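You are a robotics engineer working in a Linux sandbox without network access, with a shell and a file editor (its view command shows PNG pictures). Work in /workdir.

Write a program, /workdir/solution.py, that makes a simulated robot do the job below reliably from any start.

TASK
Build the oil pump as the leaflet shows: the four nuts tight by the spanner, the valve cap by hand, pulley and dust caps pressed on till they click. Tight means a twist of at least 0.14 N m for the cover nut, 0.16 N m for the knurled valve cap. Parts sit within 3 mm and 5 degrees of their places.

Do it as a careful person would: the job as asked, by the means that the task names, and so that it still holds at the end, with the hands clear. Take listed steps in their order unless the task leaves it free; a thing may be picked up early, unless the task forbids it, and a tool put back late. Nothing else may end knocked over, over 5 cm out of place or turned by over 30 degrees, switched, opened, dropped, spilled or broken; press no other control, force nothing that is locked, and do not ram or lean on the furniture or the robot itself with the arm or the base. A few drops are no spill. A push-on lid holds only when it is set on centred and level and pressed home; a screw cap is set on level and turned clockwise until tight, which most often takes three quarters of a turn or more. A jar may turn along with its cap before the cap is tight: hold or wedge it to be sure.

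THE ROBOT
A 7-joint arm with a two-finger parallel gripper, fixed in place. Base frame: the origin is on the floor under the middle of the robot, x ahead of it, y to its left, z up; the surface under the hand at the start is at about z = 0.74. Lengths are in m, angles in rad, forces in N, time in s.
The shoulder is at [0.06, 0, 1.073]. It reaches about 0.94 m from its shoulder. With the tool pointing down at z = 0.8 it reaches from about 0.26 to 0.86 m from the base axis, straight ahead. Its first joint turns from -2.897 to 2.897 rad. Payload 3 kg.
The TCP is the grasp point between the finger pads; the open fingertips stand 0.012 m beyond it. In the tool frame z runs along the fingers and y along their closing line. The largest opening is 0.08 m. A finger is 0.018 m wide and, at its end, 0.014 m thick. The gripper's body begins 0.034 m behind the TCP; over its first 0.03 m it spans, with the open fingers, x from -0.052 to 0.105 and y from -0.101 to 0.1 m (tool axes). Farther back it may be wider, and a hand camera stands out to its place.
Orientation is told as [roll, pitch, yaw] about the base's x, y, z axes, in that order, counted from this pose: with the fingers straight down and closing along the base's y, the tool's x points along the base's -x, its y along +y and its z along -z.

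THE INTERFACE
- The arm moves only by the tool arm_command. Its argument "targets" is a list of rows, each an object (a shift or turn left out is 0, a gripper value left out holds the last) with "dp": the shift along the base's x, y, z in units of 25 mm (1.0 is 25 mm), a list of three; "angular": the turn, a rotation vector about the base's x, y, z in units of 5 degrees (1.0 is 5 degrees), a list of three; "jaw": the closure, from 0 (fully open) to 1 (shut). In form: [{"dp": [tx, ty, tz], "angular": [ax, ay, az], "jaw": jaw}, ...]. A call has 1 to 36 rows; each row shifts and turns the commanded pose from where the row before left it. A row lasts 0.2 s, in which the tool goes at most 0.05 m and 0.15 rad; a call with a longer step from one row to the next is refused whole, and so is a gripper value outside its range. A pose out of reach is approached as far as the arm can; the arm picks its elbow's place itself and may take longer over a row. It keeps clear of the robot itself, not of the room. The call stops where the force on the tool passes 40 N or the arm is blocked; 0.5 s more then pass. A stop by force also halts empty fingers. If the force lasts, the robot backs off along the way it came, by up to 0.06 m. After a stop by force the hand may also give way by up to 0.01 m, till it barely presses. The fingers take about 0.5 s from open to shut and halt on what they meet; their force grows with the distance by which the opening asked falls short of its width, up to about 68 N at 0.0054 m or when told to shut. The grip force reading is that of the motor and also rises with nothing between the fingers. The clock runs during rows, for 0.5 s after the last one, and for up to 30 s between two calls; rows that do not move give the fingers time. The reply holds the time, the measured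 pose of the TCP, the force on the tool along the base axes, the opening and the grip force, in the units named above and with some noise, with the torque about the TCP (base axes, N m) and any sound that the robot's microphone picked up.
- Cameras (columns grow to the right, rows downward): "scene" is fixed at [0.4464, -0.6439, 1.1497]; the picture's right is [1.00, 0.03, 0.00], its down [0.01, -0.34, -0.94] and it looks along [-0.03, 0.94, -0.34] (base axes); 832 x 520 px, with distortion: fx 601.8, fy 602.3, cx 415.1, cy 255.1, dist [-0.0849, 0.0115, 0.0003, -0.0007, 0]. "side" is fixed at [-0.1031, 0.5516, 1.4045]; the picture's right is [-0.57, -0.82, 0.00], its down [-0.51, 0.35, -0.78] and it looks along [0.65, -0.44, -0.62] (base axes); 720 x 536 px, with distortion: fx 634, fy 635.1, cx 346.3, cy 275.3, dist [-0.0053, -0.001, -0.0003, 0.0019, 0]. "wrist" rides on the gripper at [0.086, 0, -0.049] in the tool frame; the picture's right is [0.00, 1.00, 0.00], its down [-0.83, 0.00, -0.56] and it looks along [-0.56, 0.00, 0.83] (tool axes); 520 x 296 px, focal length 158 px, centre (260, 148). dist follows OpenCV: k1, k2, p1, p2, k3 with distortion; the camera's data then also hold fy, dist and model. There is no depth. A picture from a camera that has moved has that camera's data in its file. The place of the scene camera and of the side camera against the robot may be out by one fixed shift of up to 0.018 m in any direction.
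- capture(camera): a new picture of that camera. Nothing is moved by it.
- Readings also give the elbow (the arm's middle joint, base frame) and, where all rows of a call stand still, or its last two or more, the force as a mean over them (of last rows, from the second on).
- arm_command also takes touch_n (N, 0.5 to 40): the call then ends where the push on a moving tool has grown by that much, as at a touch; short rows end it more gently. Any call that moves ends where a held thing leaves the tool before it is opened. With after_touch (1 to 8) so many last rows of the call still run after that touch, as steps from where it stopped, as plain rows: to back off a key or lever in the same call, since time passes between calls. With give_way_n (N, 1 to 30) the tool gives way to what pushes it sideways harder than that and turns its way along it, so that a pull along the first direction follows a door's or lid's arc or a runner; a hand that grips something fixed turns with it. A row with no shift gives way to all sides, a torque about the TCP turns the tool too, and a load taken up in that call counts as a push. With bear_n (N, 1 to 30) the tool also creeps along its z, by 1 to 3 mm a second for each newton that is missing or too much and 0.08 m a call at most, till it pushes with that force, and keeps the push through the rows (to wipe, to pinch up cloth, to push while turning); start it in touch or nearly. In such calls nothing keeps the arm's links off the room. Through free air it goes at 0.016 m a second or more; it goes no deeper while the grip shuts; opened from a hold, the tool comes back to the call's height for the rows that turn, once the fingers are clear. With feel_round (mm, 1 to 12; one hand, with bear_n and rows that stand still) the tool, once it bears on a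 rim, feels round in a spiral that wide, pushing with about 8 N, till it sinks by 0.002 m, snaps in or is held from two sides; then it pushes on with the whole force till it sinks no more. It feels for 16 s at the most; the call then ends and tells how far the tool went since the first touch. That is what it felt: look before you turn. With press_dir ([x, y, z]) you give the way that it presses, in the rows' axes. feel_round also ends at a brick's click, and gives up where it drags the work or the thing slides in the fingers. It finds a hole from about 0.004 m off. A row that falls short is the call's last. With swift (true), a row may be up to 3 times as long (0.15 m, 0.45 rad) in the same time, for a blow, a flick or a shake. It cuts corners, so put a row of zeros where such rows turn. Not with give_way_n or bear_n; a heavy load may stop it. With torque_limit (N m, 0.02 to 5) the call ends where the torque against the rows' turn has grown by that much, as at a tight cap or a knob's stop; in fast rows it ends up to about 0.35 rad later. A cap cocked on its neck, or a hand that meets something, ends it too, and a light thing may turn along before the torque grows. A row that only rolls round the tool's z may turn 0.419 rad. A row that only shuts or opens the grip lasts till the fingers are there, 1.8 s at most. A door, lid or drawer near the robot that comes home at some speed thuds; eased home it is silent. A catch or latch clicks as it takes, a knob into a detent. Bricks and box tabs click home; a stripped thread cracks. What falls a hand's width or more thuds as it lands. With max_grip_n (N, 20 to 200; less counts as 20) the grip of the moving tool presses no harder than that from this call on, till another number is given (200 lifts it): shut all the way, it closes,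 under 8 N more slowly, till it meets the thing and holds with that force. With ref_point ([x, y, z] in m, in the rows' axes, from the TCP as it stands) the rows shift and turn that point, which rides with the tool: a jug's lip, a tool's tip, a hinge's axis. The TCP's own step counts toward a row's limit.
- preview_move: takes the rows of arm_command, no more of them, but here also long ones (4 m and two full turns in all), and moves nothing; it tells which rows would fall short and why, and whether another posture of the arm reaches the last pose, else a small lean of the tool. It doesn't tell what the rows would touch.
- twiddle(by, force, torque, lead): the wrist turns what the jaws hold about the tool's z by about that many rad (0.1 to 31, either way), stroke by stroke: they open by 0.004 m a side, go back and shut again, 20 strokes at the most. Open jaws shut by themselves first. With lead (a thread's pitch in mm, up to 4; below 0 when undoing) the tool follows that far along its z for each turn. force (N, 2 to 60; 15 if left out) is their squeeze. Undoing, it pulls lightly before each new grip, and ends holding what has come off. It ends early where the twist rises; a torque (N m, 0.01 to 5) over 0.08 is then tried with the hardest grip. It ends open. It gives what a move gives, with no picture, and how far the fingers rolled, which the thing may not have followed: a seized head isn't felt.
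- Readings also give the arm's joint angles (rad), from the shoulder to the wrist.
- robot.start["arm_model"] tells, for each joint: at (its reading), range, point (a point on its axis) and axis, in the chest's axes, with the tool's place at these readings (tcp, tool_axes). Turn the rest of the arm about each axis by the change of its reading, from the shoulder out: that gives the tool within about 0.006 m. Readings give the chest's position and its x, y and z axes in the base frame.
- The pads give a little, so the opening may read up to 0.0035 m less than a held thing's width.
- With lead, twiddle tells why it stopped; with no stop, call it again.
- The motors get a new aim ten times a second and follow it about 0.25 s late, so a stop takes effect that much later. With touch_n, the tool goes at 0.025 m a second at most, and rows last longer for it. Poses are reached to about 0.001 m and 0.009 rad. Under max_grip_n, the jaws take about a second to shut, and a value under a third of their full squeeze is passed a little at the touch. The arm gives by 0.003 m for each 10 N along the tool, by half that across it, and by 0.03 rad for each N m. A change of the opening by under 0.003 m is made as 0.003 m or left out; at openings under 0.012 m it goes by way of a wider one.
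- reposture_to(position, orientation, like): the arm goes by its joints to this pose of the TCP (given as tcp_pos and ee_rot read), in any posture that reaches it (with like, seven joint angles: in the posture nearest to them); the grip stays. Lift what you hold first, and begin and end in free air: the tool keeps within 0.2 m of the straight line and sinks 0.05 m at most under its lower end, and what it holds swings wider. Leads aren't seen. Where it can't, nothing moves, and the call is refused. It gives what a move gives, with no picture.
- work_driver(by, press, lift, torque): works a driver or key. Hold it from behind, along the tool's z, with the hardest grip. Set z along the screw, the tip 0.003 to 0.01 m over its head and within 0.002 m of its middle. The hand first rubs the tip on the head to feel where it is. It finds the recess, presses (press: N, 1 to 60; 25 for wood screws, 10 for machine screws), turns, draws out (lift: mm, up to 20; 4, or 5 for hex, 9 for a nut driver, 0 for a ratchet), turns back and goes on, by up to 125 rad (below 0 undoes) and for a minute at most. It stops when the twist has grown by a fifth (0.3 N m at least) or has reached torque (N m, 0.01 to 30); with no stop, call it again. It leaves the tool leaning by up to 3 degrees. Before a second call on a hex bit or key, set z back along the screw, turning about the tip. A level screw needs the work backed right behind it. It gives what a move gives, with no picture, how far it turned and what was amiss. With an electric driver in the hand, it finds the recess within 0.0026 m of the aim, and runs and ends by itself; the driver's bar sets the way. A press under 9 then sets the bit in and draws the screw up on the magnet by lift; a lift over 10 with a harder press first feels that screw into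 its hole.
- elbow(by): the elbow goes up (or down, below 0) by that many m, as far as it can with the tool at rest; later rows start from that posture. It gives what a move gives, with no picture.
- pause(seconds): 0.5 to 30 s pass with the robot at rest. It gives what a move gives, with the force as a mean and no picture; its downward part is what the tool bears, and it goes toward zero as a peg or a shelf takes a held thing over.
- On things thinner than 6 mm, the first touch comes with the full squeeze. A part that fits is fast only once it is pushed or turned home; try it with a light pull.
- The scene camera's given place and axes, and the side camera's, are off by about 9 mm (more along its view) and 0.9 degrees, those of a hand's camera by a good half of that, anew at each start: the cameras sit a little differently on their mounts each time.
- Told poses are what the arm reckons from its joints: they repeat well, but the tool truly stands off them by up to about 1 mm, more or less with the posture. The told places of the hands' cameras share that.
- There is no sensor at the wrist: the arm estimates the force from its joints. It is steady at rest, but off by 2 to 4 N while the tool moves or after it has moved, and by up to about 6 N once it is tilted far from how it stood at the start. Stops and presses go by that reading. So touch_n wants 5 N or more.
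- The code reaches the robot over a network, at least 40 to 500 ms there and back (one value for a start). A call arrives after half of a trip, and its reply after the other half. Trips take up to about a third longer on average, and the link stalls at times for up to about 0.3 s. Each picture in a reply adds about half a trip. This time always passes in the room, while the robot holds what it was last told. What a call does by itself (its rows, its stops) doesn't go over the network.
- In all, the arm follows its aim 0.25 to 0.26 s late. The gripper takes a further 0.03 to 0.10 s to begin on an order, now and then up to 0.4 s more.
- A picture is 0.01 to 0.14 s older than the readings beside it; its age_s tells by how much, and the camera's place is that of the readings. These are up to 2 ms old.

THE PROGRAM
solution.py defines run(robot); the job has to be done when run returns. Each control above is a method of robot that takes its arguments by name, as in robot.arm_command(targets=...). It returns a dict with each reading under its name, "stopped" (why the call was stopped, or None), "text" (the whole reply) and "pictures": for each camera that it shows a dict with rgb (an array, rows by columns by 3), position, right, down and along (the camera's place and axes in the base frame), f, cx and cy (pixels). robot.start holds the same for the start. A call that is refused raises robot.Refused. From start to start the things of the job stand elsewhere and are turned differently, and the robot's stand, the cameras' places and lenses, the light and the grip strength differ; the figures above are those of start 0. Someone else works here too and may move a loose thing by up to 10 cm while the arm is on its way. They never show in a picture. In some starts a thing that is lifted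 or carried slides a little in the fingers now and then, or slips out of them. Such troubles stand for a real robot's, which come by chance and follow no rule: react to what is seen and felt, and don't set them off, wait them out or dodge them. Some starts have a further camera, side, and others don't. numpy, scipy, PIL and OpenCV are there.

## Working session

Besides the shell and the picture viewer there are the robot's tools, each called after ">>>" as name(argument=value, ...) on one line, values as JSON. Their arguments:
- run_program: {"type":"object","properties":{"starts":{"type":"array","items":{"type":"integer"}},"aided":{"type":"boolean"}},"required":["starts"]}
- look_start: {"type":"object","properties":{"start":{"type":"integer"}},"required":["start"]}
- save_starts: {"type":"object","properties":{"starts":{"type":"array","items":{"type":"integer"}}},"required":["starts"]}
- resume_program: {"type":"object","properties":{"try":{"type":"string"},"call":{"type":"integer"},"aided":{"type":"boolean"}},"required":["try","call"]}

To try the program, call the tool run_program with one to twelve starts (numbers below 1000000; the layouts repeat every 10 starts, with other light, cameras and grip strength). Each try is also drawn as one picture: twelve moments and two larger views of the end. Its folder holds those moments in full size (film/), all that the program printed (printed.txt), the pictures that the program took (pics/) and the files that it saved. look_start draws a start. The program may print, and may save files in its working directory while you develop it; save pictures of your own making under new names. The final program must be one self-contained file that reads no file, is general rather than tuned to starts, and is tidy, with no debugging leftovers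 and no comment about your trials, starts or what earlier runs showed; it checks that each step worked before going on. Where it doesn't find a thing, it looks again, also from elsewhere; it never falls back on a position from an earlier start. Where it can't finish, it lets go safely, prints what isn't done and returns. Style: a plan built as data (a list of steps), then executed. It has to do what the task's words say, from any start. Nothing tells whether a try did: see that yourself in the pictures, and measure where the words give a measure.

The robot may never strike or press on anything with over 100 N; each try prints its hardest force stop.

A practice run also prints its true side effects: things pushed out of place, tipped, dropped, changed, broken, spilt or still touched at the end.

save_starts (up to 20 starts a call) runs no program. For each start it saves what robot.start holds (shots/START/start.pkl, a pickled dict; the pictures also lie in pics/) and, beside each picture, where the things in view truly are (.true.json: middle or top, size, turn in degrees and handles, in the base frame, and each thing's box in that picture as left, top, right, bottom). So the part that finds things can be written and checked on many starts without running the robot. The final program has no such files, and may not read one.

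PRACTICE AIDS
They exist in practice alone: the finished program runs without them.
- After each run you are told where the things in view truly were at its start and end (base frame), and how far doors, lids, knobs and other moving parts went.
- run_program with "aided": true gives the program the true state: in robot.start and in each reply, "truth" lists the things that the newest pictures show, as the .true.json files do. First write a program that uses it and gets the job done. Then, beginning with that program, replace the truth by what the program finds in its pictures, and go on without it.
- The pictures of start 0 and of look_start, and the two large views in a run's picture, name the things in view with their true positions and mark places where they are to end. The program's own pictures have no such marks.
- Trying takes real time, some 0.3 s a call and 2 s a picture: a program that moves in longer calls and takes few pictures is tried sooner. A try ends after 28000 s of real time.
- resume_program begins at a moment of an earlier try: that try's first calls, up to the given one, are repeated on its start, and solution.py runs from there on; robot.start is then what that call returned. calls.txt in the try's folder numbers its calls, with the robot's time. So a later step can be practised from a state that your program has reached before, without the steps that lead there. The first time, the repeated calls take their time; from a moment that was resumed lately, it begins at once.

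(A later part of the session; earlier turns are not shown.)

```bash
cd /workdir && cat src/c_eye.py src/e_bench.py
```

```text
# ---------------------------------------------------------------- seeing

MOUNT = frame(-86, 0, 49) @ turned(y=-np.arcsin(0.5623)) @ frame(yaw=np.pi / 2) @ turned(x=np.pi)

# Each colour as the logs of red/green, blue/green and green, and the spread of each.
COLOURS = {
    'grey': ((0.0, 0.0, 0.0), (0.2, 0.22, 9)),
    'paper': ((0.0, 0.0, 1.0), (0.25, 0.25, 0.6)),
    'black': ((0.0, -0.05, -3.0), (0.4, 0.4, 0.7)),
    'wood': ((0.55, -0.8, 0.0), (0.2, 0.3, 9)),
    'blue': ((-1.7, 1.2, 0.0), (1.0, 0.5, 9)),
    'copper': ((1.2, -1.1, 0.0), (0.35, 0.5, 9)),
    'bronze': ((0.78, -1.15, 0.0), (0.35, 0.5, 9)),
    'brass': ((0.45, -1.7, 0.0), (0.25, 0.55, 9)),
    'red': ((2.7, -0.25, 0.0), (0.9, 0.5, 9)),
    'green': ((-1.4, -0.95, 0.0), (0.5, 0.35, 9)),
}
OPPONENT = np.array([[0.2, 0.2, 0.2], [1, -1, 0], [0, -1, 1]], np.float32)


def likeness(colour, rgb):
    """How much linear RGB values look like a colour, from 0 to 1."""
    mean, spread = np.array(COLOURS[colour], np.float32)
    logs = np.log(np.maximum(rgb, 0) + 0.01) @ np.array([[1, 0, 0], [-1, -1, 1], [0, 1, 0]], np.float32)
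    return 1 / (1 + ((((logs - mean) / spread) ** 2).sum(-1) / 2) ** 2)


def edge_field(rgb):
    """Edge direction as a complex number of twice its angle, near 1 in size at any clear edge."""
    image = cv2.transform(rgb, OPPONENT)
    gx, gy = cv2.Sobel(image, -1, 1, 0, scale=1 / 8), cv2.Sobel(image, -1, 0, 1, scale=1 / 8)
    add = np.ones((1, 3), np.float32)
    xx, yy, xy = (cv2.transform(product, add) for product in (gx * gx, gy * gy, gx * gy))
    floor = (0.03 * cv2.blur(rgb[..., 1], (5, 5)) + 0.004) ** 2
    return (yy - xx - 2j * xy) / (xx + yy + floor)


def finger_blocks(width):
    """Corners of convex blocks that make up the two fingers."""
    outlines = [[(0, -12), (14.5, -12), (14.5, 5.5), (0, 5.5)], [(8, 5.5), (15.5, 5.5), (26, 21), (17, 21)],
                [(11, 21), (26, 21), (26, 34), (11, 34)]]
    return [np.array([(x, side * (width / 2 + y), z) for x in (-9, 9) for y, z in outline])
            for side in (-1, 1) for outline in outlines]


def in_line(eye, points, things):
    """Which points have none of the things between them and the eye."""
    ray = eye - points
    ray /= np.linalg.norm(ray, axis=1, keepdims=True)
    marks = points[:, None] + ray[:, None] * np.r_[2.5:12:1.5, 12:90:3][:, None]
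    return (gaps(marks, things, 0.0) > -0.4).all(1)


@dataclass(eq=False)
class Eye:
    """The wrist camera: its place on the hand and its response to a grey thing."""
    mount: np.ndarray = field(default_factory=MOUNT.copy)
    white: np.ndarray = field(default_factory=lambda: np.ones(3, np.float32))


class View:
    """One picture, with the hand's pose and the known things at the time."""

    def __init__(self, eye, picture, hand, width, things=()):
        self.eye, self.hand, self.width, self.things = eye, hand, width, things
        self.lens = np.array([[picture['f'], 0, picture['cx'] - 0.5], [0, picture['f'], picture['cy'] - 0.5], [0, 0, 1]])
        self.picture = picture['rgb']
        self.change = np.ones(self.picture.shape[:2], np.float32)   # 0 where an earlier view showed the same
        self.develop()

    def develop(self):
        self.rgb = (self.picture.astype(np.float32) / 128) ** 2.2 / self.eye.white
        self.field = edge_field(self.rgb)
        self.clear = np.zeros(self.rgb.shape[:2], np.uint8)
        self.clear[3:-3, 3:-3] = 1
        body = np.array([(x, y, 34) for x in (-20, 20) for y in (-100, 100)])
        for block in finger_blocks(self.width) + [body]:
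            hull = cv2.convexHull(self.project(carry(self.hand, block)).round().astype(np.int32))
            cv2.fillConvexPoly(self.clear, hull, 0)
            cv2.polylines(self.clear, [hull], True, 0, 4)

    @property
    def camera(self):
        return self.hand @ self.eye.mount

    def project(self, points):
        p = carry(inverse(self.camera), points) @ self.lens.T
        return p[..., :2] / np.maximum(p[..., 2:], 1)

    def compare(self, earlier):
        """Notes what has changed since a view from the same place. Where known things came or went, that stays open."""
        here, there = (view.lens @ (inverse(view.camera) @ frame(z=BENCH + 15))[:3, [0, 1, 3]] for view in (self, earlier))
        before, clear = (cv2.warpPerspective(image, here @ np.linalg.inv(there), self.clear.shape[::-1])
                         for image in (earlier.rgb, earlier.clear))
        self.clear = self.clear & cv2.erode(clear, None)
        now, before = (np.log(cv2.GaussianBlur(image, (0, 0), 0.6) + 0.02) for image in (self.rgb, before))
        gain = now - before - np.median((now - before)[self.clear > 0], 0)
        light = gain.mean(-1)
        amount = np.maximum(2 * light, -0.7 * light) + 3.3 * np.linalg.norm(gain - light[..., None], axis=-1)
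        blur = cv2.morphologyEx(before, cv2.MORPH_GRADIENT, np.ones((3, 3))).max(-1)
        self.change = np.clip(1.6 * amount / (1 + 1.2 * blur) - 0.25, 0, 1)
        for thing in self.things + earlier.things:
            if not (any(map(thing.same, self.things)) and any(map(thing.same, earlier.things))):
                hull = cv2.convexHull(self.project(carry(thing.pose, thing.shape.rims)).round().astype(np.int32))
                self.change[cv2.dilate(cv2.fillConvexPoly(np.zeros_like(self.clear), hull, 1), None, iterations=2) > 0] = 0.6
        return self

    def sees(self, points, others=()):
        """Which points are in the picture and not behind the fingers or the given things."""
        rows, columns = self.clear.shape
        u, v = np.clip(self.project(points).round(), 0, [columns - 1, rows - 1]).astype(int).T
        return (self.clear[v, u] > 0) & in_line(self.camera[:3, 3], points, others)

    def edges(self, thing, others=()):
        """The thing's visible edge points, their pixels and the edges' directions in the picture."""
        edges = thing.edges(self.camera[:3, 3])
        edges = edges[self.sees(edges[:, :3], [thing, *others])]
        pixels = self.project(edges[:, :3])
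        along = self.project(edges[:, :3] + 0.1 * edges[:, 3:]) - pixels
        return edges[:, :3], pixels, along / (np.linalg.norm(along, axis=1, keepdims=True) + 1e-9)

    def shows(self, thing, others):
        """Whether a thing is near enough and open enough to be judged."""
        x, y, z = self.camera[:3, 3] - thing.middle
        near = np.linalg.norm([x, y, z]) < 230 and np.hypot(x, y) < 1.4 * z
        return near and self.sees(carry(thing.pose, thing.shape.edges[:, :3]), others).mean() > 0.6

    def nearest_edge(self, pixels, along, reach):
        """How far across the strongest nearby edge lies from each pixel, and how much to trust it."""
        steps = np.arange(-reach - 1, reach + 1.01, 0.5)
        across = along[:, ::-1] * [-1, 1]
        profile = sum(sample(self.rgb, (pixels + k * along)[:, None] + across[:, None] * steps[:, None])
                      for k in (-0.7, 0, 0.7)) @ OPPONENT.T / 3
        slope = np.linalg.norm(profile[:, 2:] - profile[:, :-2], axis=-1)
        left, middle, right, steps = slope[:, :-2], slope[:, 1:-1], slope[:, 2:], steps[2:-2]
        peak = np.where((middle > left) & (middle >= right), middle * np.exp(-0.5 * (steps / reach) ** 2), 0)
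        best = np.arange(len(pixels)), peak.argmax(1)
        left, middle, right = left[best], middle[best], right[best]
        offset = steps[best[1]] + 0.25 * (left - right) / np.minimum(left - 2 * middle + right, -1e-9)
        contrast = middle / (profile[..., 0].mean(1) + 0.05)
        return np.where(peak[best] > 0, offset, 0), np.where(peak[best] > 0, np.clip(contrast * 6 - 0.2, 0, 1), 0)


def sample(image, pixels):
    pixels = pixels.astype(np.float32)
    return cv2.remap(image, pixels[..., 0], pixels[..., 1], cv2.INTER_CUBIC, borderMode=cv2.BORDER_REPLICATE)


def fit(views, thing, leeway, others=(), reaches=(3, 2, 1.5), axes=np.eye(4), mount_leeway=None):
    """Moves a thing, and the camera's mount if it has leeway, till its edges lie on those in the views.

    A leeway holds the likely error of the three shifts and the three turns.
    """
    spread = np.r_[leeway, np.zeros(6) if mount_leeway is None else mount_leeway]
    eye, total = views[0].eye, np.zeros(12)
    for reach in reaches:
        rows, misses, trusts = [], [], []
        for view in views:
            points, pixels, along = view.edges(thing, others)
            if not len(points):
                continue
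            miss, trust = view.nearest_edge(pixels, along, reach)
            across, p = along[:, ::-1] * [-1, 1], carry(inverse(view.camera), points)
            slope = np.c_[across, -(across * p[:, :2]).sum(1) / p[:, 2]] * view.lens[0, 0] / p[:, 2:]
            push = slope @ view.camera[:3, :3].T
            lever = np.cross(points - thing.pose[:3, 3], push)
            rows.append(np.c_[push @ axes[:3, :3], lever @ axes[:3, :3], -slope, -np.cross(p, slope)] * spread)
            misses.append(miss)
            trusts.append(trust)
        if not rows:
            break
        rows, misses, trusts = np.vstack(rows), np.concatenate(misses), np.concatenate(trusts)
        step = np.zeros(12)
        for _ in range(6):
            weight = trusts / (1 + ((misses - rows @ step) / (0.3 * reach)) ** 2) / 0.7 ** 2
            step = np.linalg.solve(rows.T @ (rows * weight[:, None]) + np.eye(12), rows.T @ (weight * misses) - total)
        total += step
        step *= spread
        place = thing.pose[:3, 3] + axes[:3, :3] @ step[:3]
        thing.pose = turned(*axes[:3, :3] @ step[3:6]) @ thing.pose
        thing.pose[:3, 3] = place
        eye.mount = eye.mount @ frame(*step[6:9]) @ turned(*step[9:])
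    thing.score = judge(views, thing, others)
    return thing


def best_fit(views, guesses, leeway, others=(), **options):
    """The best of the fits from the most promising guesses."""
    guesses = sorted(guesses, key=lambda thing: -judge(views, thing, others))[:6]
    return max((fit(views, thing, leeway, others, (4, 3, 2, 1.5), **options) for thing in guesses),
               key=lambda thing: thing.score)


def judge(views, thing, others=()):
    """How well the views bear out a thing by its edges and its colours, about 1 if it is there."""
    agreement, seen = 0.0, 0.0
    paint = np.zeros((len(thing.shape.paint), 2))
    for view in views:
        points, pixels, along = view.edges(thing, others)
        u, v = pixels.round().astype(int).T
        weight = (100 / np.linalg.norm(thing.pose[:3, 3] - view.camera[:3, 3])) ** 3
        agreement += weight * (view.field[v, u] * (along[:, 0] - 1j * along[:, 1]) ** 2).real.sum()
        seen += weight * len(points)
        for tally, (colour, points) in zip(paint, thing.paint()):
            u, v = view.project(points[view.sees(points, [thing, *others])]).round().astype(int).T
            tally += weight * likeness(colour, view.rgb[v, u]).sum(), weight * len(u)
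    if not seen:
        return 0.0
    colours = np.prod((paint[:, 0] + 1e-3) / (paint[:, 1] + 2e-3))
    return max(agreement / seen, 0) * np.sqrt(colours) / thing.shape.usual


def evidence(views, thing, others):
    """A fitted thing's score, weighted by how much of it shows."""
    return thing.score * np.sqrt(sum(len(view.edges(thing, others)[0]) for view in views))


def novelty(views, thing, others=()):
    """The share of a thing that lies where the views have changed."""
    points, shares = carry(thing.pose, thing.shape.core), [[0.0] * 10]
    for view in views:
        u, v = view.project(points[view.sees(points, others)]).round().astype(int).T
        shares.append(view.change[v, u])
    return np.concatenate(shares).mean()


def balance(views, pump):
    """Takes the pump's bare top for grey."""
    samples = []
    for view in views:
        points = carry(pump.pose, pump.shape.paint[1][1][:, :3])
        u, v = view.project(points[view.sees(points, [pump])]).round().astype(int).T
        samples.append(view.rgb[v, u] * view.eye.white)
    samples = np.vstack(samples)
    samples = samples[samples.max(1) <= max(3.5, np.percentile(samples.max(1), 20))]
    grey = np.median(samples / samples[:, 1:2], 0) * np.median(samples[:, 1])
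    views[0].eye.white = (grey / 0.6).astype(np.float32)
    for view in views:
        view.develop()


class Map:
    """A patch of the bench seen from straight above, at any height, merged from several views."""

    def __init__(self, views, centre, half_x, half_y, step, margin=130):
        self.views, self.step, self.layers = views, step, {}
        self.pad = int(margin / step)
        self.size = np.array([2 * int(half / step) + 1 for half in (half_x, half_y)])
        self.corner = frame(*centre[:2, 3], 0, yaw_of(centre)) @ frame(*-(self.size // 2) * step)

    def layer(self, z):
        """Edge directions and colours as they would be if everything lay at height z."""
        z = 2 * round(z / 2)
        if z not in self.layers:
            columns, rows = self.size + 2 * self.pad
            edges, rgb = np.zeros((rows, columns), np.complex64), np.zeros((rows, columns, 3), np.float32)
            changes, total = np.full((2, rows, columns), 1e-3, np.float32)
            origin = self.corner @ frame(-self.pad * self.step, -self.pad * self.step, z)
            for view in self.views:
                eye = carry(inverse(origin), view.camera[:3, 3]) / self.step
                low = np.maximum(eye[:2] - 1.4 * eye[2], 0).astype(int)
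                high = np.minimum(eye[:2] + 1.4 * eye[2], [columns, rows]).astype(int)
                if (high - low).min() < 8:
                    continue
                plane = inverse(view.camera) @ origin @ frame(*low * self.step)
                warp = view.lens @ (plane[:3, [0, 1, 3]] * [self.step, self.step, 1])
                image, clear, change = (cv2.warpPerspective(source, warp, tuple((high - low).tolist()),
                                                            flags=cv2.INTER_LINEAR | cv2.WARP_INVERSE_MAP)
                                        for source in (view.rgb, view.clear, view.change))
                patch = np.s_[low[1]:high[1], low[0]:high[0]]
                y, x = np.ogrid[patch]
                slant = ((x - eye[0]) ** 2 + (y - eye[1]) ** 2) / eye[2] ** 2
                weight = (clear * np.maximum(1 - slant / 1.96, 0) ** 2).astype(np.float32)
                edges[patch] += weight * edge_field(image)
                rgb[patch] += weight[..., None] * image
                changes[patch] += weight * change
                total[patch] += weight
            self.layers[z] = {'edges': edges / total, 'rgb': rgb / total[..., None], 'change': changes / total}
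        return self.layers[z]

    def shifted(self, name, x, y, z):
        layer = self.layer(z)
        if name not in layer:
            layer[name] = likeness(name, layer['rgb'])
        i, j = self.pad + round(y / self.step), self.pad + round(x / self.step)
        return layer[name][i:i + self.size[1], j:j + self.size[0]]

    def search(self, shape, poses, count):
        """The best places for a shape, held in any of the given poses about each point of the map."""
        best, choice = np.zeros(self.size[::-1], np.float32), np.zeros(self.size[::-1], int)
        for k, pose in enumerate(poses):
            edges, paint = from_above(Thing(shape, pose))
            score = sum(self.shifted('edges', x, y, z) * complex(tx, -ty) ** 2 for x, y, z, tx, ty, _ in edges.tolist())
            score = np.maximum(score.real, 0) / len(edges)
            for colour, points in paint:
                score *= np.sqrt(sum(self.shifted(colour, *point) for point in points.tolist()) / len(points))
            core = carry(pose, shape.core[:12])
            score *= (sum(self.shifted('change', *point) for point in core.tolist()) / len(core)) ** 2
            choice[score > best] = k
            best = np.maximum(best, score)
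        found = []
        for _ in range(count):
            _, score, _, (j, i) = cv2.minMaxLoc(best)
            found.append(Thing(shape, self.corner @ frame(j * self.step, i * self.step) @ poses[choice[i, j]], score))
            cv2.circle(best, (j, i), int(min(shape.radius, 25) / self.step) + 1, 0, -1)
        return found


def from_above(thing):
    """Some of the edge points and painted points of a thing that show from straight above."""
    eye = thing.middle + [0, 0, 1000]
    edges, paint = thing.edges(eye), thing.paint()
    if tilt_of(thing.pose) > 0.6:
        edges = edges[in_line(eye, edges[:, :3], [thing])]
        paint = [(colour, points[in_line(eye, points, [thing])]) for colour, points in paint]
    return (thinned(edges, 40 if tilt_of(thing.pose) > 0.01 else 100),
            [(colour, thinned(points, 9)) for colour, points in paint])


def stances(shape, height, step, tilt=0.0):
    """Poses with a tilt at a height, turned so finely that no edge moves by much over a step."""
    def turns(period, radius):
        return np.linspace(0, period, int(np.ceil(period * min(radius, 70) / (2 * step))) or 1, endpoint=False)

    if shape.flat or not tilt:
        found = [frame(yaw=way) @ turned(y=tilt) @ frame(yaw=spin - way)
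                 for way in turns(2 * np.pi, 20 * tilt) for spin in turns(shape.period, shape.radius)]
    else:
        found = [frame(yaw=way) @ turned(y=tilt)
                 for way in turns(2 * np.pi, max(shape.radius, shape.height / 2) * np.sin(tilt))]
    return [frame(z=height) @ shape.resting(turn) for turn in found]


# ---------------------------------------------------------------- what is where

HAND_BODY = np.vstack([
    grid(span(-18, 18, 6), span(-101, 101, 6), [34]),
    grid([-24, 24], span(-101, 101, 8), [55]), grid([-31, 31], span(-101, 101, 12), [90]),
    grid(span(26, 52, 7), span(-30, 30, 7), [46, 100]), grid(span(-107, -64, 7), span(-24, 24, 7), [36, 70]),
    ring(50, 130)[:, :3], ring(60, 250)[:, :3]])


def hand_points(width):
    """Points on the outside of the hand, with the fingers that far apart."""
    levels = [(-12, 0, 14.5), (-6, 0, 14.5), (0, 0, 14.5), (5.5, 0, 15.5), (11, 10, 19.5), (16, 13, 23), (21, 11, 26),
              (28, 11, 26)]
    return np.vstack([HAND_BODY] + [grid(span(-9, 9, 4.5), side * (width / 2 + span(inner, outer, 5)), [z])
                                    for z, inner, outer in levels for side in (-1, 1)])


def nearest_views(views, thing, count, others=()):
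    seeing = [view for view in sorted(views, key=lambda view: apart(view.camera, thing.pose))[:3 * count]
              if view.sees(thing.middle[None], others)[0]]
    return seeing[:count] or views[:1]


def leeway(thing, up=0.0):
    """How far a thing may have shifted and turned on what it rests on."""
    return (2, 2, 2, 0.15, 0.15, 0.15) if thing.askew else (2, 2, up, 0, 0, 0.1 if thing.shape.period else 0)


def refit(views, thing, others, up=0.0, spins=1):
    """Fits a thing anew, also as turned by parts of a tooth or corner, and sets it upright if it barely leans."""
    guesses = [Thing(thing.shape, thing.pose @ frame(yaw=k * thing.shape.period / spins))
               for k in range(spins if 0 < thing.shape.period < 2 else 1)]
    seen = best_fit(views, guesses, leeway(thing, up), others)
    thing.pose, thing.score = seen.pose, seen.score
    if tilt_of(thing.pose) * max(thing.shape.radius, thing.shape.height / 2) < 1.2:
        thing.pose = frame(*thing.middle - [0, 0, thing.shape.height / 2], yaw_of(thing.pose))
    return thing


class Bench:
    """The pump, the furniture round it, the parts that lie about and the parts that are built in."""

    def __init__(self, pump):
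        self.pump = pump
        self.fixed, self.loose, self.built = [pump], [], []
        self.shunned = []           # poses of the hand in which a grasp has failed

    def besides(self, *things):
        return [other for other in self.fixed + self.loose + self.built if other not in things]

    def snapshot(self):
        return [Thing(thing.shape, thing.pose.copy()) for thing in self.loose + self.built]

    def on_pump(self, x=0.0, y=0.0, z=0.0, degrees=0.0):
        return self.pump.pose @ frame(x, y, z, rad(degrees))

    def room(self, poses, points, *ignored):
        """For each pose, the least gap between the points that it carries and the things."""
        carried = np.array([carry(pose, points) for pose in poses], np.float32)
        return gaps(carried, self.besides(*ignored)).min(1)

    def floor(self, pose):
        """The height of whatever fixed or built-in thing is under a place."""
        heights = BENCH + np.arange(0.5, 110)
        things = [thing for thing in self.fixed + self.built if thing.shape is not LEAFLET]
        solid = gaps(np.c_[np.tile(pose[:2, 3], (len(heights), 1)), heights], things) < 0
        return np.ceil(heights[solid].max()) if solid.any() else BENCH

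    def effort(self, poses, points, *ignored):
        """For each pose of the hand, how tight and awkward it is."""
        effort = np.array([strain(pose) for pose in poses])
        for failed in self.shunned:
            effort += 4 * (np.abs((np.array(poses) - failed)[:, :3] * [20, 20, 20, 1]).max((1, 2)) < 7)
        possible = np.flatnonzero(effort < np.inf)
        for first in range(0, len(possible), 200):
            part = possible[first:first + 200]
            room = self.room([poses[k] for k in part], points, *ignored)
            effort[part] += np.where(room > 0.3, 6 / np.maximum(room, 0.3), np.inf)
        return effort

    def easiest(self, poses, tolls, points, *ignored):
        """The least sum of effort and toll among the poses, and the number of that pose."""
        bounds = np.array([strain(pose) for pose in poses]) + tolls
        order, totals = np.argsort(bounds), np.full(len(poses), np.inf)
        for first in range(0, len(poses), 100):
            part = order[first:first + 100]
            if bounds[part[0]] < totals.min():
                totals[part] = self.effort([poses[k] for k in part], points, *ignored) + np.take(tolls, part)
        return totals.min(), totals.argmin()

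    def free_spots(self, thing):
        """Places on the bare bench with room all round, each with a toll for being tight or far."""
        spots = carry(self.pump.pose, grid(span(-150, 210, 24), span(-175, 160, 24), [0]))
        gap = np.min([other.gap(spots + [0, 0, max(other.pose[2, 3] - BENCH, 0) + 1]) for other in self.besides(thing)], 0)
        gap -= min(thing.shape.radius, 30)
        tolls = np.maximum(38 - gap, 0) / 5 + np.linalg.norm(spots - thing.pose[:3, 3], axis=1) / 100
        return [(toll, frame(*spot)) for toll, spot in zip(tolls[gap > 12], spots[gap > 12])]

    def find_furniture(self, views):
        chart = Map(views, self.on_pump(15), 410, 260, 3.0, margin=220)
        poses = [frame(z=BENCH, yaw=rad(degrees)) for degrees in range(-25, 26)]
        for shape in (WIDE_BOARD, NARROW_BOARD, LEAFLET):
            thing = fit(views, chart.search(shape, poses, 1)[0], (5, 5, 0, 0, 0, 0.05))
            if thing.score < 0.4:
                raise Trouble(f'the {shape.name} is not to be seen')
            if shape is LEAFLET:
                thing.pose = thing.pose @ turned(x=-LEAFLET_LEAN)
            self.fixed.append(thing)

    def stand(self, thing):
        """Sets an upright thing at the height of what is under it, if it is near that height."""
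        floor = self.floor(thing.pose)
        heights = [floor, floor + thing.shape.perch] if floor == BENCH + BOARD_TOP else [floor]
        height = min(heights, key=lambda z: abs(z - thing.pose[2, 3]))
        thing.askew = tilt_of(thing.pose) > 0.001 or abs(height - thing.pose[2, 3]) > 4.5
        if not thing.askew:
            thing.pose = at_height(thing.pose, height)

    def doubtful(self, views, things):
        """Those of the things that the views ought to show in their places, but do not."""
        found = []
        for thing in things:
            others = self.besides(thing)
            showing = [view for view in views if view.shows(thing, others)]
            if showing and judge(showing, thing, others) < 0.4:
                found.append(thing)
        return found

    def overlaps(self, thing):
        core = (carry(thing.pose, thing.shape.rims) * 2 + thing.middle) / 3
        return gaps(np.vstack([core, thing.middle]), [self.pump] + self.loose + self.built).min() < -0.5

    def guesses(self, views, shapes, askew):
        """Likely poses of the shapes within sight of the views, best first: upright, or else lying anyhow."""
        x, y, half_x, half_y = AREA
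        patches = [(self.on_pump(x + a * half_x / 4, y + b * half_y / 2), half_x / 4, half_y / 2, (0, PLATE_TOP, BOARD_TOP))
                   for a in (-3, -1, 1, 3) for b in (-1, 1)] + [(self.on_pump(15, -10), 100, 70, PUMP_LEVELS)] * askew
        found = []
        for *patch, heights in patches:
            if min(apart(view.camera, patch[0]) for view in views) > 200:
                continue
            charts = {step: Map(views, *patch, step, 55 * step) for step in (1, 2, 3)}
            for shape in shapes:
                tilts = (0, 10, 22, 36, 52) if shape.flat else (0, 25, 50, 70, 90, 110)[:6 - shape.even]
                for tilt in tilts if askew else [0]:
                    chart = charts[1 + shape.flat + (tilt > 0 and (shape.flat or shape.height > 45))]
                    for height in {*heights, BOARD_TOP + shape.perch}:
                        found += chart.search(shape, stances(shape, BENCH + height, chart.step, rad(tilt)), 6)
        return sorted((thing for thing in found if thing.score > 0.02), key=lambda thing: -thing.score)

    def take_stock(self, views, wanted):
        """Adds those of the wanted parts that plainly stand upright."""
        wanted, found = list(wanted), []
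        for thing in self.guesses(views, dict.fromkeys(wanted), False):
            if thing.score > 0.1 and sum(other.shape is thing.shape for other in found) < 3 * wanted.count(thing.shape) + 5:
                self.stand(thing)
                if not thing.askew and not self.overlaps(thing):
                    found.append(refit(nearest_views(views, thing, 5, [self.pump]), thing, self.besides()))
        for thing in sorted(found, key=lambda thing: -thing.score - 0.1 * np.log(thing.shape.radius)):
            if thing.shape in wanted and thing.score > 0.75 and not self.overlaps(thing):
                wanted.remove(thing.shape)
                self.stand(thing)
                self.loose.append(thing)

    def candidates(self, views, shape):
        """The places where the views have changed and show something like a missing part, best first."""
        ranks, others = {}, self.besides()
        for thing in self.guesses(views, [shape], True):
            self.stand(thing)
            if len(ranks) < 40 and not self.overlaps(thing):
                near = nearest_views(views, thing, 5, [self.pump])
                new = novelty(near, refit(near, thing, others), others)
                ranks[thing] = evidence(near, thing, others) * new ** 2 * (new > 0.4 and not self.overlaps(thing))
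        found = []
        for thing in sorted(ranks, key=ranks.get, reverse=True):
            if ranks[thing] and thing.score > 0.15 and all(apart(thing.pose, other.pose) > shape.radius for other in found):
                thing.askew = True
                found.append(thing)
        return found[:3]

    def reorient(self, views, thing):
        """Fits a small thing that may lie any way up; poses in which it rests level are favoured."""
        shape, others, middle, ranks = thing.shape, self.besides(thing), frame(*thing.middle), {}
        floor, reaches = self.floor(middle), (5, 4, 3, 2, 1.5)
        for tilt in range(0, 91 if shape.even else 181, 30):
            ways = 1 + round(12 * np.sin(rad(tilt)) * max(1, shape.height / 30))
            for way, spin in product(np.arange(ways) * 2 * np.pi / ways, {0, shape.period / 2}):
                turn = frame(yaw=way) @ turned(y=rad(tilt)) @ frame(yaw=spin)
                free = middle @ turn @ frame(z=-shape.height / 2)
                level = frame(*middle[:2, 3], floor) @ shape.resting(turn)
                on_floor = abs(level[2, 3] - free[2, 3]) < 7
                options = [(free, (2, 2, 2, 0.2, 0.2, 0.2), 1.0),
                           (level, (2, 2, 0, 0, 0, 0.2), 1.35) if on_floor else (free, (2, 2, 2, 0, 0, 0.2), 1.15)]
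                for pose, spread, favour in options[:1 if tilt % 90 else 2]:
                    guess = fit(views, Thing(shape, pose), spread, others, reaches)
                    ranks[guess] = favour * evidence(views, guess, others)
        best = max(ranks, key=ranks.get)
        thing.pose, thing.score = best.pose, best.score
```

```bash
cd /workdir && cat dev/t47.py dev/rec.py dev/lib.py dev/inject.py dev/build.sh dev/log.sh dev/ed.py; df -h /workdir | tail -1; ls
```

```text
from lib import *
import re
def parse(s):
    p=s.strip('()').split('|'); x,y,z=map(float,p[0].split(',')); T=frame(x,y,z,rad(float(p[1])))
    return T@turned(*rad([float(a) for a in p[2].split(',')]),0) if len(p)>2 else T
if not os.path.exists('dev/inhand.pkl'):
    D=[]
    for d in sorted(glob.glob('runs/047_*')+glob.glob('runs/051_*')):
        run=d[5:]; k=-1; rows=[]
        for l in open(d+'/dbg.txt'):
            m=re.search(r'\] == (\d+)',l)
            if m: k=int(m[1])
            m=re.search(r'took .* hold (\S+)',l)
            if m: hold=m[1]
            m=re.search(r'\[(\d+) t\d+\] hold seen .* TRUE in hand (\[.*?\]) dyaw \S+ tilt (\d+)',l)
            if m and k in (6,9,10) and int(m[3])<3: rows.append((k,int(m[1]),parse(hold),eval(m[2])))
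        if not rows: continue
        S=pickle.load(open(d+'/state_6.pkl','rb')); L=log_of(d)
        for k,c,h,e in rows: D.append((run,k,c,h,e,S['mount'],S['white'],L[c][2]['png'],L[c][2]['lens'],hand_of(L[c-1][2]),L[c-1][2]['gripper_width']*1000))
    pickle.dump(D,open('dev/inhand.pkl','wb'))
D=pickle.load(open('dev/inhand.pkl','rb'))
ims=[]
for run,k,c,h,e,M,W,png,lens,H,w in D:
    sh={6:CHAMBER,9:GASKET,10:COVER}[k]
    if len(sys.argv)>1 and sh.name not in sys.argv[1:]: continue
    v=View(Eye(M,W),dict(lens,rgb=cv2.imdecode(png,1)),H,w); out=[]
    true=frame(e[0]*(abs(e[0])>2))@h
    for off in (0,-6.5,5,-3):
        b=Builder.__new__(Builder); b.look=lambda:v; b.held=Thing(sh,H@h); b.hold=frame(off)@true
        s=b.check_hold(); err=inverse(H)@s.pose; out.append(f"{(err-true)[0,3]:5.1f},{(err-true)[2,3]:4.1f},{np.degrees(turn_between(true,err)[1]):4.1f}|{s.score:.2f}|{(b.hold-true)[0,3]:4.1f}")
        if off==0: ims.append(show(v,[s],1))
    print(run,sh.name,np.degrees(tilt_of(h)).round(),e,*out)
save(ims[:12],3)


# ---- dev recorder
cv2.setNumThreads(1)
import resource as _rs, pickle as _pk, time as _tm, traceback as _tb, sys as _sys
_T0=_tm.time(); _RESUME=None; _UNTIL=999
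_dbg=open('dbg.txt','w',buffering=1)
def _say(*a): print(f'[{_rec.n} t{_rec.t:.0f}]',*a,file=_dbg)
_print=print
def print(*a,**k):
    _print(*a,**k)
    if not k: _say('PRINT',*a)
class _Rec:
    def __init__(s, robot):
        s._r=robot; s.start=robot.start; s.Refused=robot.Refused; s.f=open('rec.pkl','wb'); s.add(('start',{},s._slim(robot.start))); s.n=0; s.t=0; s.truth=[]
    def add(s,x): _pk.dump(x,s.f); s.f.flush()
    def _slim(s,r):
        d={k:v for k,v in r.items() if k not in('pictures','arm_model')}
        p=(r.get('pictures') or {}).get('wrist')
        if p: d['png']=cv2.imencode('.png',p['rgb'])[1]; d['lens']={k:p[k] for k in('f','cx','cy')}
        return d
    def __getattr__(s,name):
        f=getattr(s._r,name)
        def g(**k):
            r=f(**k); s.add((name,k,s._slim(r))); s.n+=1; s.t=r.get('t',s.t)
            if name=='capture': s.truth=r.get('truth') or []
            if r.get('stopped') or r.get('heard') or any(q.startswith('out of') for q in r):
                _say('   stop:',(r.get('stopped') or '').replace('the force on the tool changed by as much as was asked','touch').split('; the comm')[0][:150],r.get('heard') or '',[q for q in r if q.startswith('out of')] or '','z%.1f'%(r['tcp_pos'][2]*1000-740),r['contact_force'],'w%.1f'%(r['gripper_width']*1000))
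            return r
        return g
def _f(T):
    w=Rotation.from_matrix((frame(yaw=-yaw_of(T))@T)[:3,:3]).as_rotvec(degrees=True)
    return f'({T[0,3]:.1f},{T[1,3]:.1f},{T[2,3]:.1f}|{np.degrees(yaw_of(T)):.1f}'+(f'|{w[0]:.1f},{w[1]:.1f})' if abs(w).max()>.2 else ')')
def _true(t):
    L=[u for u in _rec.truth if t.shape.name.split()[0] in u['name'] and t.shape.name.split()[-1] in u['name']]
    if not L: return ''
    u=min(L,key=lambda u:np.linalg.norm(np.array(u['centre'])*1000-t.middle))
    return f"true-seen {(np.array(u['centre'])*1000-t.middle).round(1).tolist()} dyaw {np.degrees(wrap(rad(u['yaw'])-yaw_of(t.pose),t.shape.period or 1e-9)):.1f} tilt {u['tilt']}"
def _wrap(cls,name,after):
    f=getattr(cls,name)
    def g(s,*a,**k):
        r=None
        try:
            r=f(s,*a,**k); return r
        finally:
            try: after(s,r,*a,**k)
            except Exception as e: _say('dbg',name,repr(e))
    setattr(cls,name,g)
_P=lambda s,T:_f(inverse(s.bench.pump.pose)@T)
_SH={v.name:v for v in list(globals().values()) if isinstance(v,Shape)}
class _Pk(_pk.Pickler):
    def persistent_id(s,o):
        if isinstance(o,Shape): return o.name
    def reducer_override(s,o):
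        return NotImplemented
def _plain(o):
    if isinstance(o,Thing): return ('Thing',o.shape.name,o.pose,o.score,o.askew)
    if isinstance(o,list): return [_plain(x) for x in o]
    return o
def _unplain(o):
    if isinstance(o,tuple) and o and isinstance(o[0],str) and o[0]=='Thing': return Thing(_SH[o[1]],*o[2:])
    if isinstance(o,list): return [_unplain(x) for x in o]
    return o
def _state(b):
    return dict(mount=b.eye.mount,white=b.eye.white,aim=b.arm.aim,bench={k:_plain(v) for k,v in vars(b.bench).items()},
                own={k:_plain(v) for k,v in vars(b).items() if k not in('robot','arm','eye','bench','plan','bench_views','pump_views')})
_carry=carry_out; _k=[0]
def carry_out(b,step):
    k=_k[0]; _k[0]+=1
    if _RESUME:
        S=_pk.load(open(_RESUME,'rb'))
        if k<S['k']: return True
        if k==S['k']:
            b.eye.mount=S['mount']; b.eye.white=S['white']; b.arm.aim=S['aim']; b.bench=Bench(None); _rec.n=S['n']
            for q,v in S['bench'].items(): setattr(b.bench,q,_unplain(v))
            b.bench.pump=b.bench.fixed[0]
            for q,v in S['own'].items(): setattr(b,q,_unplain(v))
    if k>=_UNTIL: raise SystemExit
    if b.bench: _pk.dump(dict(_state(b),k=k,n=_rec.n),open(f'state_{k}.pkl','wb'))
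    _say(f'== {k} {step.name} {step.place} cpu {_tm.process_time():.0f} real {_tm.time()-_T0:.0f}')
    return _carry(b,step)
_run=run
def run(robot):
    global _rec
    _rec=_Rec(robot); t0=_tm.time()
    try: _run(_rec)
    except SystemExit: pass
    except Exception: print(_tb.format_exc()[-700:])
    finally: _say('end real',round(_tm.time()-t0),'MB',_rs.getrusage(0).ru_maxrss//1000)
_wrap(Worker,'look_round',lambda s,r,*a:_say('pump',_f(s.bench.pump.pose),'mount',(s.eye.mount-MOUNT)[:3,3].round(1),'missing',[q.name for q in s.missing()],'worst',min((round(t.score,2),t.shape.name) for t in s.bench.loose),'askew',[t.shape.name for t in s.bench.loose if t.askew]))
_wrap(Worker,'search',lambda s,r,*a:_say('searched',a and _P(s,a[0]),'missing',[(q.name,_truths(s,q)) for q in s.missing()],'last',s.bench.loose and (s.bench.loose[-1].shape.name,_P(s,s.bench.loose[-1].pose),round(s.bench.loose[-1].score,2)),f'cpu {_tm.process_time():.0f}'))
def _truths(s,q):
    return [(carry(inverse(s.bench.pump.pose),np.array(u['centre'])*1000).round().tolist(),u['tilt']) for u in _rec.truth if q.name.split()[0] in u['name'] and q.name.split()[-1] in u['name']]
_wrap(Bench,'candidates',lambda s,r,v,sh:_say('candidates',sh.name,[(_f(inverse(s.pump.pose)@t.pose),round(t.score,2)) for t in r]))
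_wrap(Worker,'inspect',lambda s,r,t:_say('visit',t.shape.name,len(r or []),_P(s,t.pose),f'{t.score:.2f}',_true(t)))
_wrap(Worker,'take',lambda s,r,t,*a:_say('took',_P(s,t.pose),f'{t.score:.2f}',_true(t),'hand',_P(s,s.arm.pose),'hold',_f(s.hold),f'w{s.arm.width:.1f}'))
def _truehand(s,t):
    L=[u for u in _rec.truth if t.shape.name.split()[0] in u['name'] and t.shape.name.split()[-1] in u['name']]
    if not L: return ''
    u=min(L,key=lambda u:np.linalg.norm(np.array(u['centre'])*1000-t.middle)); e=Thing(t.shape,s.arm.pose@s.hold)
    return f"TRUE in hand {(s.arm.pose[:3,:3].T@(np.array(u['centre'])*1000-e.middle)).round(1).tolist()} dyaw {np.degrees(wrap(rad(u['yaw'])-yaw_of(e.pose),t.shape.period or 1e-9)):.1f} tilt {u['tilt']}"
def _hs(s,r):
    e=Thing(r.shape,s.arm.pose@s.hold); R=s.arm.pose[:3,:3].T
    _say('hold seen',(R@(r.middle-e.middle)).round(1).tolist(),np.degrees(R@turn_between(e.pose,r.pose)).round(1).tolist(),f'{r.score:.2f}',_truehand(s,r),f'w{s.arm.width:.1f}',_f(s.hold) if r.shape is SPANNER else '')
_wrap(Worker,'check_hold',_hs)
_wrap(Builder,'sight_nut',lambda s,r,*a:_say('nut',_P(s,r.pose),f'{r.score:.2f}',_true(r)))
_wrap(Builder,'lower',lambda s,r,*a,**k:_say('lowered',r,_P(s,s.arm.pose@s.hold),s.arm.force))
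_wrap(Builder,'seated',lambda s,r,st,t:_say('seated',r,_P(s,t.pose),f'{t.score:.2f}',_true(t)))
_wrap(Builder,'window',lambda s,r,*a:_say('window',np.degrees(np.array(r)-yaw_of(s.bench.pump.pose)).round()))
_wrap(Builder,'wind',lambda s,r,*a,**k:_say('wound',r))
_wrap(Builder,'choose_corner',lambda s,r,*a:_say('corner',_P(s,r[0]),np.degrees(r[1]).round(),_true(a[0])))
_wrap(Builder,'twist_on',lambda s,r,*a:_dbg.write(f'{r:.2f} '))

_sg=sound_grasp
def sound_grasp(b,t,st,goal):
    r=_sg(b,t,st,goal); I=inverse(b.pump.pose)
    if b.loose: _say('grasp',r and (_f(I@t.pose@r[0])+' -> '+_f(I@r[1]@r[0])))
    return r
_wrap(Worker,'put_down',lambda s,r,*a:_say('put down',_P(s,s.bench.loose[-1].pose),'hand',_P(s,s.arm.pose)))
_wrap(Worker,'drag',lambda s,r,t:_say('dragged to',_P(s,t.pose),'hand',_P(s,s.arm.pose)))
_wrap(Builder,'fit_spanner',lambda s,r,*a:_say('SPANNER ON' if r[1] else 'SPANNER JAM'))
import os as _os
_START=int(''.join(c for c in _os.getcwd().split('start')[-1] if c.isdigit()) or 0) if 'start' in _os.getcwd() else -1
import sys,glob,pickle,time,json; sys.path.insert(0,'/workdir/dev')
_src=''.join(open(f).read() for f in sorted(glob.glob('/workdir/src/*.py')))
import os,types; _p=f'/tmp/sol_lib{os.getpid()%4}.py'; open(_p,'w').write(_src); exec(compile(_src,_p,'exec')); cv2.setNumThreads(1)
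from util import sheet
np.set_printoptions(precision=2,suppress=True,linewidth=200)
def hand_of(r):
    T=np.eye(4); T[:3,:3]=Rotation.from_euler('xyz',r['ee_rot']).as_matrix(); T[:3,3]=np.array(r['tcp_pos'])*1000; return T
def show(view,things,sc=2,crop=None,others=()):
    im=view.picture.copy(); im=cv2.resize(im,None,fx=sc,fy=sc,interpolation=cv2.INTER_CUBIC)
    for t in things:
        P,uv,_=view.edges(t,others)
        for q in (uv+.5)*sc-.5: cv2.circle(im,(int(q[0]*16),int(q[1]*16)),12,(255,0,255),-1,cv2.LINE_AA,4)
    if crop:
        c=((view.project(carry(things[0].pose,[0,0,things[0].shape.height*.7]))+.5)*sc).astype(int)
        im=cv2.getRectSubPix(im,(crop,crop),(float(c[0]),float(c[1])))
    return im
def fmt(T): return f'({T[0,3]:.1f},{T[1,3]:.1f},{T[2,3]:.1f},{np.degrees(yaw_of(T)):.1f})'
NAMES={'bronze bush':'BUSH','dowel pin':'DOWEL','shaft seal':'SEAL','gear chamber':'CHAMBER','copper gasket':'GASKET','pump cover':'COVER','long-shaft gear':'LONG_GEAR','short-shaft gear':'SHORT_GEAR','valve piston':'PISTON','valve spring':'SPRING','cover nut':'NUT','valve cap':'VALVE_CAP','pulley':'PULLEY','dust cap':'DUST_CAP','spanner':'SPANNER'}
def shape_of(n):
    for k,v in NAMES.items():
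        if k in n: return globals()[v]
def log_of(run):
    f=open(run+'/rec.pkl','rb'); L=[]
    try:
        while 1: L.append(pickle.load(f))
    except Exception: pass
    return L[0] if isinstance(L[0],list) else L
def views_of(run,eye,first=0,last_call=10**9):
    L=log_of(run)[:last_call+1]; out=[]
    for i,(name,k,r) in enumerate(L):
        if 'tcp_pos' in r: last=r
        if 'png' in r and i>=first and name=='capture':
            v=View(eye,dict(r['lens'],rgb=cv2.imdecode(r['png'],1)),hand_of(last),last['gripper_width']*1000); v.truth=r.get('truth') or []; v.call=i; v.t=last['t']; out.append(v)
    return out
def survey_of(s):
    run=f'runs/031_start{s}'; P,M,n=pickle.load(open(run+'/cal.pkl','rb')); eye=Eye(M)
    V=views_of(run,eye); T=[]
    for v in V:
        for t in v.truth:
            if not any(t['name']==u['name'] and np.allclose(t['centre'],u['centre'],atol=.003) for u in T): T.append(t)
    return Thing(PUMP,P),eye,[v for v in V if v.call<n],[v for v in V if v.call>=n],T
def thing_of(t):
    sh=shape_of(t['name'])
    if sh is None: return None
    c=np.array(t['centre'])*1000; z=t['foot_top_z'][0]*1000
    if t['tilt']>170: z=t['foot_top_z'][0]*1000
    return Thing(sh,frame(c[0],c[1],z,rad(t['yaw'])))
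SH={v.name:v for v in list(globals().values()) if isinstance(v,Shape)}
def world_of(s):
    L,M,W=pickle.load(open(f'/workdir/dev/worlds/world{s}.pkl','rb')); T=[Thing(SH[n],p) for n,p in L]
    b=Builder.__new__(Builder); b.bench=Bench(T[0]); b.bench.fixed=T[:4]; b.bench.loose=T[4:]; b.held=None; b.eye=Eye(M,W); b.plan=PLAN
    return b
def unplain(o):
    if isinstance(o,tuple) and o and isinstance(o[0],str) and o[0]=='Thing': return Thing(SH[o[1]],*o[2:])
    if isinstance(o,list): return [unplain(x) for x in o]
    return o
def state_of(run,k,first=0,last=10**9):
    S=pickle.load(open(f'runs/{run}/state_{k}.pkl','rb')); b=Builder.__new__(Builder); b.eye=Eye(S['mount'],S['white']); b.bench=Bench(None)
    for q,v in S['bench'].items(): setattr(b.bench,q,unplain(v))
    b.bench.pump=b.bench.fixed[0]; b.plan=PLAN
    for q,v in S['own'].items(): setattr(b,q,unplain(v))
    L=log_of('runs/'+run); n0=min(pickle.load(open(f,'rb'))['n'] for f in glob.glob(f'runs/{run}/state_*.pkl')) if L[0][2]['t']>0 else 0
    return b,{v.call+n0:v for v in views_of('runs/'+run,b.eye,first-n0,last-n0)}
def save(ims,cols=2):
    h=max(i.shape[0] for i in ims); w=max(i.shape[1] for i in ims); ims=[np.pad(i,((0,h-i.shape[0]),(0,w-i.shape[1]),(0,0))) for i in ims]
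    ims+=[ims[0]*0]*(-len(ims)%cols)
    cv2.imwrite('/workdir/v/a.png',np.vstack([np.hstack(ims[i:i+cols]) for i in range(0,len(ims),cols)])[...,::-1])

# ---- dev: drops made on purpose, to try the recovery (starts from 500 on)
if _START>=500:
    _rng=np.random.default_rng(_START); _todo=[None]; TRIES=3
    _SKIP={12,13,14,16,17,18,19}
    _c2=carry_out
    def carry_out(b,step):
        k=_k[0]
        if k in _SKIP: _k[0]+=1; return True
        _todo[0]=k if step.shape and k!=15 or k==20 else None
        if k==15: _c2(b,step); b.move(b.bench.on_pump(0,60,120,180 if abs(wrist(b.bench.on_pump(0,60,120,180)))<2.5 else 90)); return True
        ok=_c2(b,step)
        if not ok:
            _say('FAILED',k,step.name); print('FAILED',k)
            try: b.recover(step)
            except Trouble: pass
        return True
    _mv=Worker.move
    def move(s,goal,width=None):
        if s.held and _todo[0] is not None:
            _todo[0]=None; real=s.arm.robot
            class R:
                Refused=real.Refused
                def arm_command(q,targets,**k):
                    i=int(_rng.integers(1,len(targets))); rows=[dict(r) for r in targets[:i+2]]; rows[i]['jaw']=max(0,1-(s.arm.width+8)/80)
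                    r=real.arm_command(targets=rows,**k); h=r.get('heard')
                    r=real.arm_command(targets=[{'jaw':1.0}]); r['stopped']='the held thing left the tool'
                    _say('INJECTED drop of',s.held.shape.name,'row',i,'of',len(targets),h); return r
            s.arm.robot=R()
            try: return _mv(s,goal,width)
            finally: s.arm.robot=real
        return _mv(s,goal,width)
    Worker.move=move
#!/bin/bash
cd /workdir; if [ "$1" = final ]; then cat src/*.py > solution.py; else cat src/*.py dev/rec.py $@ > solution.py; fi; python3 -m py_compile solution.py && wc -l solution.py; rm -rf __pycache__
#!/bin/bash
# usage: dev/log.sh RUN FROMSTEP TOSTEP
awk -v a=$2 -v b=${3:-99} '/\] == /{for(i=1;i<=NF;i++)if($i=="==")k=$(i+1)} k>=a&&k<=b' /workdir/runs/$1/dbg.txt | sed 's/true-seen/Δ/; s/dyaw -\?0.0 //; s/ tilt 0//; s/stopped in //' | cut -c1-${W:-230}
def sub(p,a,b,n=1):
    p='/workdir/src/'+p; s=open(p).read(); assert a in s,(p,a); open(p,'w').write(s.replace(a,b,n))
def cut(p,a,b,new):
    p='/workdir/src/'+p; s=open(p).read(); i=s.index(a); j=s.index(b,i) if b else len(s); open(p,'w').write(s[:i]+new+s[j:])
/dev/vda        252G  7.6G   74G  10% /
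dev
pics
runs
shots
solution.py
src
start0
v
```

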